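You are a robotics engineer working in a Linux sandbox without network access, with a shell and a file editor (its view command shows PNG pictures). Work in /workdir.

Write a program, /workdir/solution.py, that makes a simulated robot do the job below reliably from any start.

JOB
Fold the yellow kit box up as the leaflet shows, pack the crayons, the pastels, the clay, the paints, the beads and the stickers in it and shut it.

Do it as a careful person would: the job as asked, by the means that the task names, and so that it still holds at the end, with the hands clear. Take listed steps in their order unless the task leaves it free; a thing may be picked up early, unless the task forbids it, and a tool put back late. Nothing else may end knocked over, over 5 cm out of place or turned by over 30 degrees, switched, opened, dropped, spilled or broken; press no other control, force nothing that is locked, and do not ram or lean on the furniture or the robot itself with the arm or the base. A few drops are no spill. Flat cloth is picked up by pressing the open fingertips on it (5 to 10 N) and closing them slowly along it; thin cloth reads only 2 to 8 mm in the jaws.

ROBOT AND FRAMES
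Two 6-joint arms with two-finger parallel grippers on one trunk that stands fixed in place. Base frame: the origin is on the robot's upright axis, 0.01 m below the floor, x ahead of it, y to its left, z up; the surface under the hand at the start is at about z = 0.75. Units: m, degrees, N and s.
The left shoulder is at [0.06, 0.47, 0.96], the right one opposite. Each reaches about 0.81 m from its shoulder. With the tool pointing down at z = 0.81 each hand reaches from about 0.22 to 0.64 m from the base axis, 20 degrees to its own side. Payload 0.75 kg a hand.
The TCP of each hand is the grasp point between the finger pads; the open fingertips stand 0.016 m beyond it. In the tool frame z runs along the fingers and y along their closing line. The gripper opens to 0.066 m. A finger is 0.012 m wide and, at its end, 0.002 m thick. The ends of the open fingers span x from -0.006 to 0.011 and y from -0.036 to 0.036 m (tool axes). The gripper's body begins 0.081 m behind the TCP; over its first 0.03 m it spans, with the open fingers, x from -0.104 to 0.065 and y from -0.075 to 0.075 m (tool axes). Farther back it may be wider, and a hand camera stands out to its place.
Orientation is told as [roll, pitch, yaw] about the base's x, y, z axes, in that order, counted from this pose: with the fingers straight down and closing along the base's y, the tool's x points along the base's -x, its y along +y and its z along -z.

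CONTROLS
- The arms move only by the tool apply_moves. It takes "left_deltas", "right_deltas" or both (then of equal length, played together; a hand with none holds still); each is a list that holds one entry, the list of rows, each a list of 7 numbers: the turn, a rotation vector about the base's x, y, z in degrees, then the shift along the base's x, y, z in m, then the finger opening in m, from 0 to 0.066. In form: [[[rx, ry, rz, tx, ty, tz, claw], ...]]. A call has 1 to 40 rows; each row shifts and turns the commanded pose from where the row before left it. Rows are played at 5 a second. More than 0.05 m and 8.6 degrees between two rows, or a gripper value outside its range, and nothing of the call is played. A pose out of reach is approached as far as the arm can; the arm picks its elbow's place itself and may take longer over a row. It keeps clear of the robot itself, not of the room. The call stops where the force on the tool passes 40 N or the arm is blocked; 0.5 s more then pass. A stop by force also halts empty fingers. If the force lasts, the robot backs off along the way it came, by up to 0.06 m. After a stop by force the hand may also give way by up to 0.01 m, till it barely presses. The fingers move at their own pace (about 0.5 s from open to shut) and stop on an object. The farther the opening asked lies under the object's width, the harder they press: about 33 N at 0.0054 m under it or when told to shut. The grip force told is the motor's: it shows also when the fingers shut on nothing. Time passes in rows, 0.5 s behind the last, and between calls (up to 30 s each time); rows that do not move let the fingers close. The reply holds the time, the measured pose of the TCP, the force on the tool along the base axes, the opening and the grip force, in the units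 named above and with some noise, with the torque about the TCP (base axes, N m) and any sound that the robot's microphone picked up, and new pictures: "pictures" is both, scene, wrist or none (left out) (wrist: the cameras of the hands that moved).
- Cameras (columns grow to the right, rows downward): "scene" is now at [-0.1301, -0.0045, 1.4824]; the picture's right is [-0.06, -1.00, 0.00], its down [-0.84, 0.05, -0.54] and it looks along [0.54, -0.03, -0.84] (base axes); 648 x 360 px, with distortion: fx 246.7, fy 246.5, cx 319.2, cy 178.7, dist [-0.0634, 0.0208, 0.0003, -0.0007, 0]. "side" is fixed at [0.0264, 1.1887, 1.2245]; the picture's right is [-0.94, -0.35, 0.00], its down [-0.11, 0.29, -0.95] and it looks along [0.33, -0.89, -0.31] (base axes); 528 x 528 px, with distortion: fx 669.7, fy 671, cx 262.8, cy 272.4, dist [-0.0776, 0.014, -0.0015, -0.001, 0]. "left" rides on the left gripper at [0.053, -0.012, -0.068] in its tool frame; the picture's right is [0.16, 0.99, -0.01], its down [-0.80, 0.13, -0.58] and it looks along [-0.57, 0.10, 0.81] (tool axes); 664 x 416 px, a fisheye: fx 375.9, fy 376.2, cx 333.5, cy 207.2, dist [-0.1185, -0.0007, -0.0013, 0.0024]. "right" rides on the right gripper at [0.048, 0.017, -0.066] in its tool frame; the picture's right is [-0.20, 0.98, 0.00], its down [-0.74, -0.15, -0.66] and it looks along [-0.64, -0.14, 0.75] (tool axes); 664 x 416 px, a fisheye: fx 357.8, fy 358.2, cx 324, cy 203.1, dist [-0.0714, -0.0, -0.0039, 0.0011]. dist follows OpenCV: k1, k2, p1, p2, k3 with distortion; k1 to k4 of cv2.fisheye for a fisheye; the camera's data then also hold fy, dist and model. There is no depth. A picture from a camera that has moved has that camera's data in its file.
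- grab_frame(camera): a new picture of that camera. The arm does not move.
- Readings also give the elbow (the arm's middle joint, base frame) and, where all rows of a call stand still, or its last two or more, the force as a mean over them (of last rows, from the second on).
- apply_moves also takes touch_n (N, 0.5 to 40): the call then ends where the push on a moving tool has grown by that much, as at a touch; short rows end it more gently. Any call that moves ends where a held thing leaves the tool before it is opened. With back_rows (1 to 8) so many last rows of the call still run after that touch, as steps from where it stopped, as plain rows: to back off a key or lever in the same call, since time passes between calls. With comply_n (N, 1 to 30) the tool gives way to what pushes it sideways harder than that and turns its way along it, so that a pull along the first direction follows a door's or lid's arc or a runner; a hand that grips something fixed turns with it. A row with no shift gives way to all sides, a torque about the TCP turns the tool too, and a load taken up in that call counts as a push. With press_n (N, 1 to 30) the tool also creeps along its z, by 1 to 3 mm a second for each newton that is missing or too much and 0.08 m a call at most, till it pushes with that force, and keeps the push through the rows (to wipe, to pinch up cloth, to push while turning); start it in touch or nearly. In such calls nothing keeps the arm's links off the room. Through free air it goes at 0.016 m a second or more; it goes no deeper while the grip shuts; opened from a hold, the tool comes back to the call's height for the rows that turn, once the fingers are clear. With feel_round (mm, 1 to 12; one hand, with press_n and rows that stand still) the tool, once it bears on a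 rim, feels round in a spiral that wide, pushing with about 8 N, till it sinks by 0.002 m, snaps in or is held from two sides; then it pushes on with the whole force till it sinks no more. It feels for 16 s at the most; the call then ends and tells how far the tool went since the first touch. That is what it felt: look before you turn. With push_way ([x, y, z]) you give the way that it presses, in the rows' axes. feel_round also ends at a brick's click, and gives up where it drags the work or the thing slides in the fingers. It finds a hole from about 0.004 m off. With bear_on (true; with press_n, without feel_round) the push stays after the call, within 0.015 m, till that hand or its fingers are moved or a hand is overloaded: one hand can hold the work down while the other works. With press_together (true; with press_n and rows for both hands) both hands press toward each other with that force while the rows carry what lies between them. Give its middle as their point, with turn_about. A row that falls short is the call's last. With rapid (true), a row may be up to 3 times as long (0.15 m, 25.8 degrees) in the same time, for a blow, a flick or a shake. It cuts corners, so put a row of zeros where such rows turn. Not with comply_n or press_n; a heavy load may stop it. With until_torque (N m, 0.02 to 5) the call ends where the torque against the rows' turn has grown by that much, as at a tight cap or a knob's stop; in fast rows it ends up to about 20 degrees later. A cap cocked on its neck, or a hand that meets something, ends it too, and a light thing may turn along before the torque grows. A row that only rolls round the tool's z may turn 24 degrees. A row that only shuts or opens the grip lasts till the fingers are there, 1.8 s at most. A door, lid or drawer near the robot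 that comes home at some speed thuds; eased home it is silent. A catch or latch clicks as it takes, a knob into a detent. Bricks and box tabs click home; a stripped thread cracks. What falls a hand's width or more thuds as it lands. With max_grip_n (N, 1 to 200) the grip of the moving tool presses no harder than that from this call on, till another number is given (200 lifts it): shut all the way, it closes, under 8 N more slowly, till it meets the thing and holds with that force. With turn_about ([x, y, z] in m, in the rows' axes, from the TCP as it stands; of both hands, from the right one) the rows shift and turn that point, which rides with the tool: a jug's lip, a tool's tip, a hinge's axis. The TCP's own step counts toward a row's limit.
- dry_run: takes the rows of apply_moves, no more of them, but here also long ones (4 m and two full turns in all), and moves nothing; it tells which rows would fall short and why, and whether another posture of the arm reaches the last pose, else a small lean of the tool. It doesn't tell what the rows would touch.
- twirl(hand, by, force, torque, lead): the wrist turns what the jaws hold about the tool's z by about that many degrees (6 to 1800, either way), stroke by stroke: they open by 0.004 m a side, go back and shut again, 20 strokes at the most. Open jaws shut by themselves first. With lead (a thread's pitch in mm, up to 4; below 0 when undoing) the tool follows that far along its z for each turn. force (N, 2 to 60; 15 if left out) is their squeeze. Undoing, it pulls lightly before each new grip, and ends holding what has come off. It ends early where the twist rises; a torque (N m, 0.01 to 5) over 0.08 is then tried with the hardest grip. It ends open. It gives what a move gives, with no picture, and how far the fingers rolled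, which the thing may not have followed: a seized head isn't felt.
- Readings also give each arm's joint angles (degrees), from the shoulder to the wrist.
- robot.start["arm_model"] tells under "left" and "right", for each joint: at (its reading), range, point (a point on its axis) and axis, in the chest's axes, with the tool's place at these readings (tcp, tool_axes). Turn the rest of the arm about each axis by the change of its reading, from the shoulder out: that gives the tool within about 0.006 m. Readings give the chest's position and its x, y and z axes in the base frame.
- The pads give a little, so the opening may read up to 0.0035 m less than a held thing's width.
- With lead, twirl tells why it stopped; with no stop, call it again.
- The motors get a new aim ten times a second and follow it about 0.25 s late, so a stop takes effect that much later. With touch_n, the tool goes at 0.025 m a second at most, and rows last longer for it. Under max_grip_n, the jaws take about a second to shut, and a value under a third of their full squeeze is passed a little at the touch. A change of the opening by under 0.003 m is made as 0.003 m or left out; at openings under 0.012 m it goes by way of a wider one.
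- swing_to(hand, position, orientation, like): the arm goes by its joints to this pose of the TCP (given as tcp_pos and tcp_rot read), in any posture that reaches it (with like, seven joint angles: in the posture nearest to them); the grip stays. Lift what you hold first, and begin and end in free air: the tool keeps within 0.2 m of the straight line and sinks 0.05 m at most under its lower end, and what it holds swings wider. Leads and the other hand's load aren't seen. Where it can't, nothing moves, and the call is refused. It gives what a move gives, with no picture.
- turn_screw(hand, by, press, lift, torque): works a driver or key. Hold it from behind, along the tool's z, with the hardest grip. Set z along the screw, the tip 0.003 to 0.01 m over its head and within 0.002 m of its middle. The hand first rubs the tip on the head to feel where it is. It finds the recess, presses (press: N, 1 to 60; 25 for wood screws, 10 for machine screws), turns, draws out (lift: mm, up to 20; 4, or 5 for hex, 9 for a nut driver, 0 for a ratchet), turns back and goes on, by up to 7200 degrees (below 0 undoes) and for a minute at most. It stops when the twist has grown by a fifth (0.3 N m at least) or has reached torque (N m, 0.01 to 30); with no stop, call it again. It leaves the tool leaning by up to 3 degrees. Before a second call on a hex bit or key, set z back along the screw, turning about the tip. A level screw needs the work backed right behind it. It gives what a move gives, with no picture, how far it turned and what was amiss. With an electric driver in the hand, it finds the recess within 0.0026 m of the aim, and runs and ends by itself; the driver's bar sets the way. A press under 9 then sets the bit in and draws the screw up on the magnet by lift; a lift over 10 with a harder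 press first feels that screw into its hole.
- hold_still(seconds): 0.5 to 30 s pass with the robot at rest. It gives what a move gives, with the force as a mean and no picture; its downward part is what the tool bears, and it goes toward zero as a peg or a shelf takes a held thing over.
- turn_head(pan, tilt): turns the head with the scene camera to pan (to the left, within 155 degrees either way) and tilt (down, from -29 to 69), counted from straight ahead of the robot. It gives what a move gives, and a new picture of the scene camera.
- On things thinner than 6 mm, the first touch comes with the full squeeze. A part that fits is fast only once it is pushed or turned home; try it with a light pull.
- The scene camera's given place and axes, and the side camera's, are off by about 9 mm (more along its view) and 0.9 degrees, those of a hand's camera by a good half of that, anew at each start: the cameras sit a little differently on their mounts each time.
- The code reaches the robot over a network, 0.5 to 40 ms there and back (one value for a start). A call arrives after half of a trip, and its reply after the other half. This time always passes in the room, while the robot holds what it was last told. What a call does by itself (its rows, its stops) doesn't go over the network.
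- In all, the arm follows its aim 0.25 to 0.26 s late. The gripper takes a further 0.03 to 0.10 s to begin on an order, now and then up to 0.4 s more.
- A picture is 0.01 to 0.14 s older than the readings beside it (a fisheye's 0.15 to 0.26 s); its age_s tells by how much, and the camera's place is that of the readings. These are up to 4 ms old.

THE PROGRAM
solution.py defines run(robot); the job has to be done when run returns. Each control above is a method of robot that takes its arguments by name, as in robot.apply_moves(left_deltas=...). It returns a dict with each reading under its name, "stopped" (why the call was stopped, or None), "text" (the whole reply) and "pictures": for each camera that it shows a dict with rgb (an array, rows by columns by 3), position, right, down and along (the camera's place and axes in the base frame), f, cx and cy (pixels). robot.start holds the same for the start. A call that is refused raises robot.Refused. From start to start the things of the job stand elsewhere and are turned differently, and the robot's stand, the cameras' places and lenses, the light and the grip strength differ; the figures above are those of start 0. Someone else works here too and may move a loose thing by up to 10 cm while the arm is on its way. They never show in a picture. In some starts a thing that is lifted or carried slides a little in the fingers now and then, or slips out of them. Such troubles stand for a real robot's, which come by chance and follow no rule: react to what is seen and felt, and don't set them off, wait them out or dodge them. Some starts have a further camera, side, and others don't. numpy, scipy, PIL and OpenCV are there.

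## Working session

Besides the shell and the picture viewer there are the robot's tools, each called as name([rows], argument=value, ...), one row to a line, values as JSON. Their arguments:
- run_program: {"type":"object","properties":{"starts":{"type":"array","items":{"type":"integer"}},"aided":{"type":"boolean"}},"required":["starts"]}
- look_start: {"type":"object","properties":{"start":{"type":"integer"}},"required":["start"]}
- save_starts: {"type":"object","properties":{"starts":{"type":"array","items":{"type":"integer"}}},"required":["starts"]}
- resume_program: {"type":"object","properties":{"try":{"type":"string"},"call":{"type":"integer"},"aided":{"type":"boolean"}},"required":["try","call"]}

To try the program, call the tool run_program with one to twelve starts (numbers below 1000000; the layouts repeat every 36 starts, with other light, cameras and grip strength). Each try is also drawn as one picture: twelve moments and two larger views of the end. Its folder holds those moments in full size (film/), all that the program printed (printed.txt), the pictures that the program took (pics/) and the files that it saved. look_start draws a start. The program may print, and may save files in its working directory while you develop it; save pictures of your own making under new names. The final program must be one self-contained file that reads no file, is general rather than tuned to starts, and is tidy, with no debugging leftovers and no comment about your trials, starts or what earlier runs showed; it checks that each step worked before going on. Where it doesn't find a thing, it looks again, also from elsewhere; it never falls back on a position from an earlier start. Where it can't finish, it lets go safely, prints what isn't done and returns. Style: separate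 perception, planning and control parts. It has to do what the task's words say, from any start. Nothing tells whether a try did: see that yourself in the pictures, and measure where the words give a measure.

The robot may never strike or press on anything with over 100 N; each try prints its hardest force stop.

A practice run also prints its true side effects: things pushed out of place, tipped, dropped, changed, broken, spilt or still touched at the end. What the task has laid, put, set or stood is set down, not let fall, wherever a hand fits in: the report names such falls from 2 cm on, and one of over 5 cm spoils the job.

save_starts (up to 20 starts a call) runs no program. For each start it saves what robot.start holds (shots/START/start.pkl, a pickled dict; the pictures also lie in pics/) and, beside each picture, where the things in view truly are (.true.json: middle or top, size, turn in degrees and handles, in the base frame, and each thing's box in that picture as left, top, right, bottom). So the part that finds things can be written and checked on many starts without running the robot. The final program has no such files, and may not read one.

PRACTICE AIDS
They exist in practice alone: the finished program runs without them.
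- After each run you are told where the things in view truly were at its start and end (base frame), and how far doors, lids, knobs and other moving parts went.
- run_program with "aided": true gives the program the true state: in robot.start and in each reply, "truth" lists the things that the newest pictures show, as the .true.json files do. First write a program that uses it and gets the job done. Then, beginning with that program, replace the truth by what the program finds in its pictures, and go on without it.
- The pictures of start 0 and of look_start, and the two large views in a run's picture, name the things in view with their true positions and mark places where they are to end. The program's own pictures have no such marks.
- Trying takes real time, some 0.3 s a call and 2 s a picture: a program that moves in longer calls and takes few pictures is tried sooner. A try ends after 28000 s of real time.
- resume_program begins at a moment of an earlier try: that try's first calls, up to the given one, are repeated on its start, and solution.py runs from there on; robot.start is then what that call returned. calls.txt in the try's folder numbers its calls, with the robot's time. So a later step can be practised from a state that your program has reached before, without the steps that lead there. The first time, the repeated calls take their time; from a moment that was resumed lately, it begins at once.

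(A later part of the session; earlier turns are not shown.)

View /workdir/m.png

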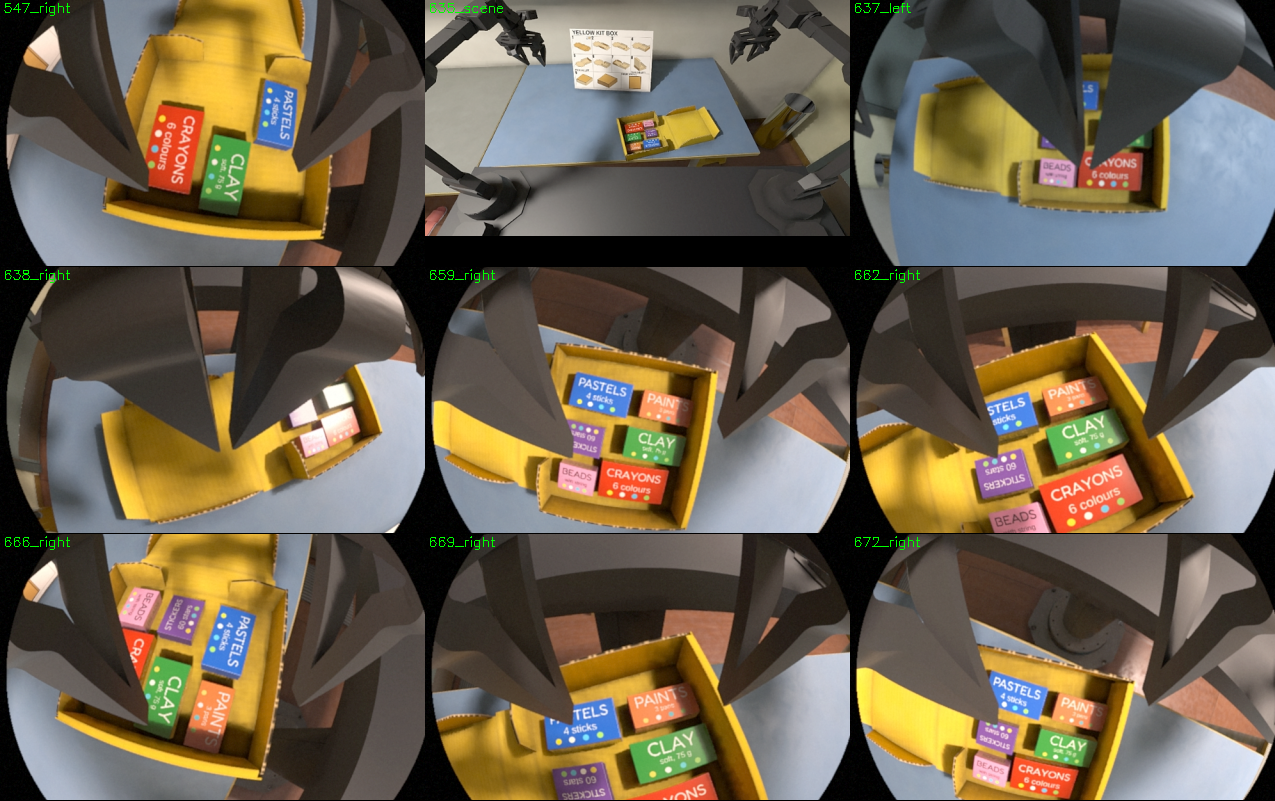

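```bash
cd /workdir && cmp solution.py sol_102.py && echo "same as the tested build" && python3 -m py_compile solution.py && echo compiles && wc -l solution.py && echo "--- imports" && grep -nE "^(import|from) " solution.py; echo "--- file use / aids / leftovers"; grep -nE "open\(|pickle|imwrite|imread|np\.(load|save)|truth|TODO|DEBUG|debug" solution.py; echo "--- prints"; grep -n "print(" solution.py
```

```text
same as the tested build
compiles
2734 solution.py
--- imports
2:import itertools
3:import re
4:from collections import namedtuple
5:from contextlib import suppress
6:from functools import cached_property, partial
8:import cv2
9:import numpy as np
10:from scipy.optimize import least_squares
11:from scipy.spatial.distance import cdist
12:from scipy.spatial.transform import Rotation
--- file use / aids / leftovers
--- prints
2732:        print(f"Not done: {', '.join(parts)} ({failure}).")
```

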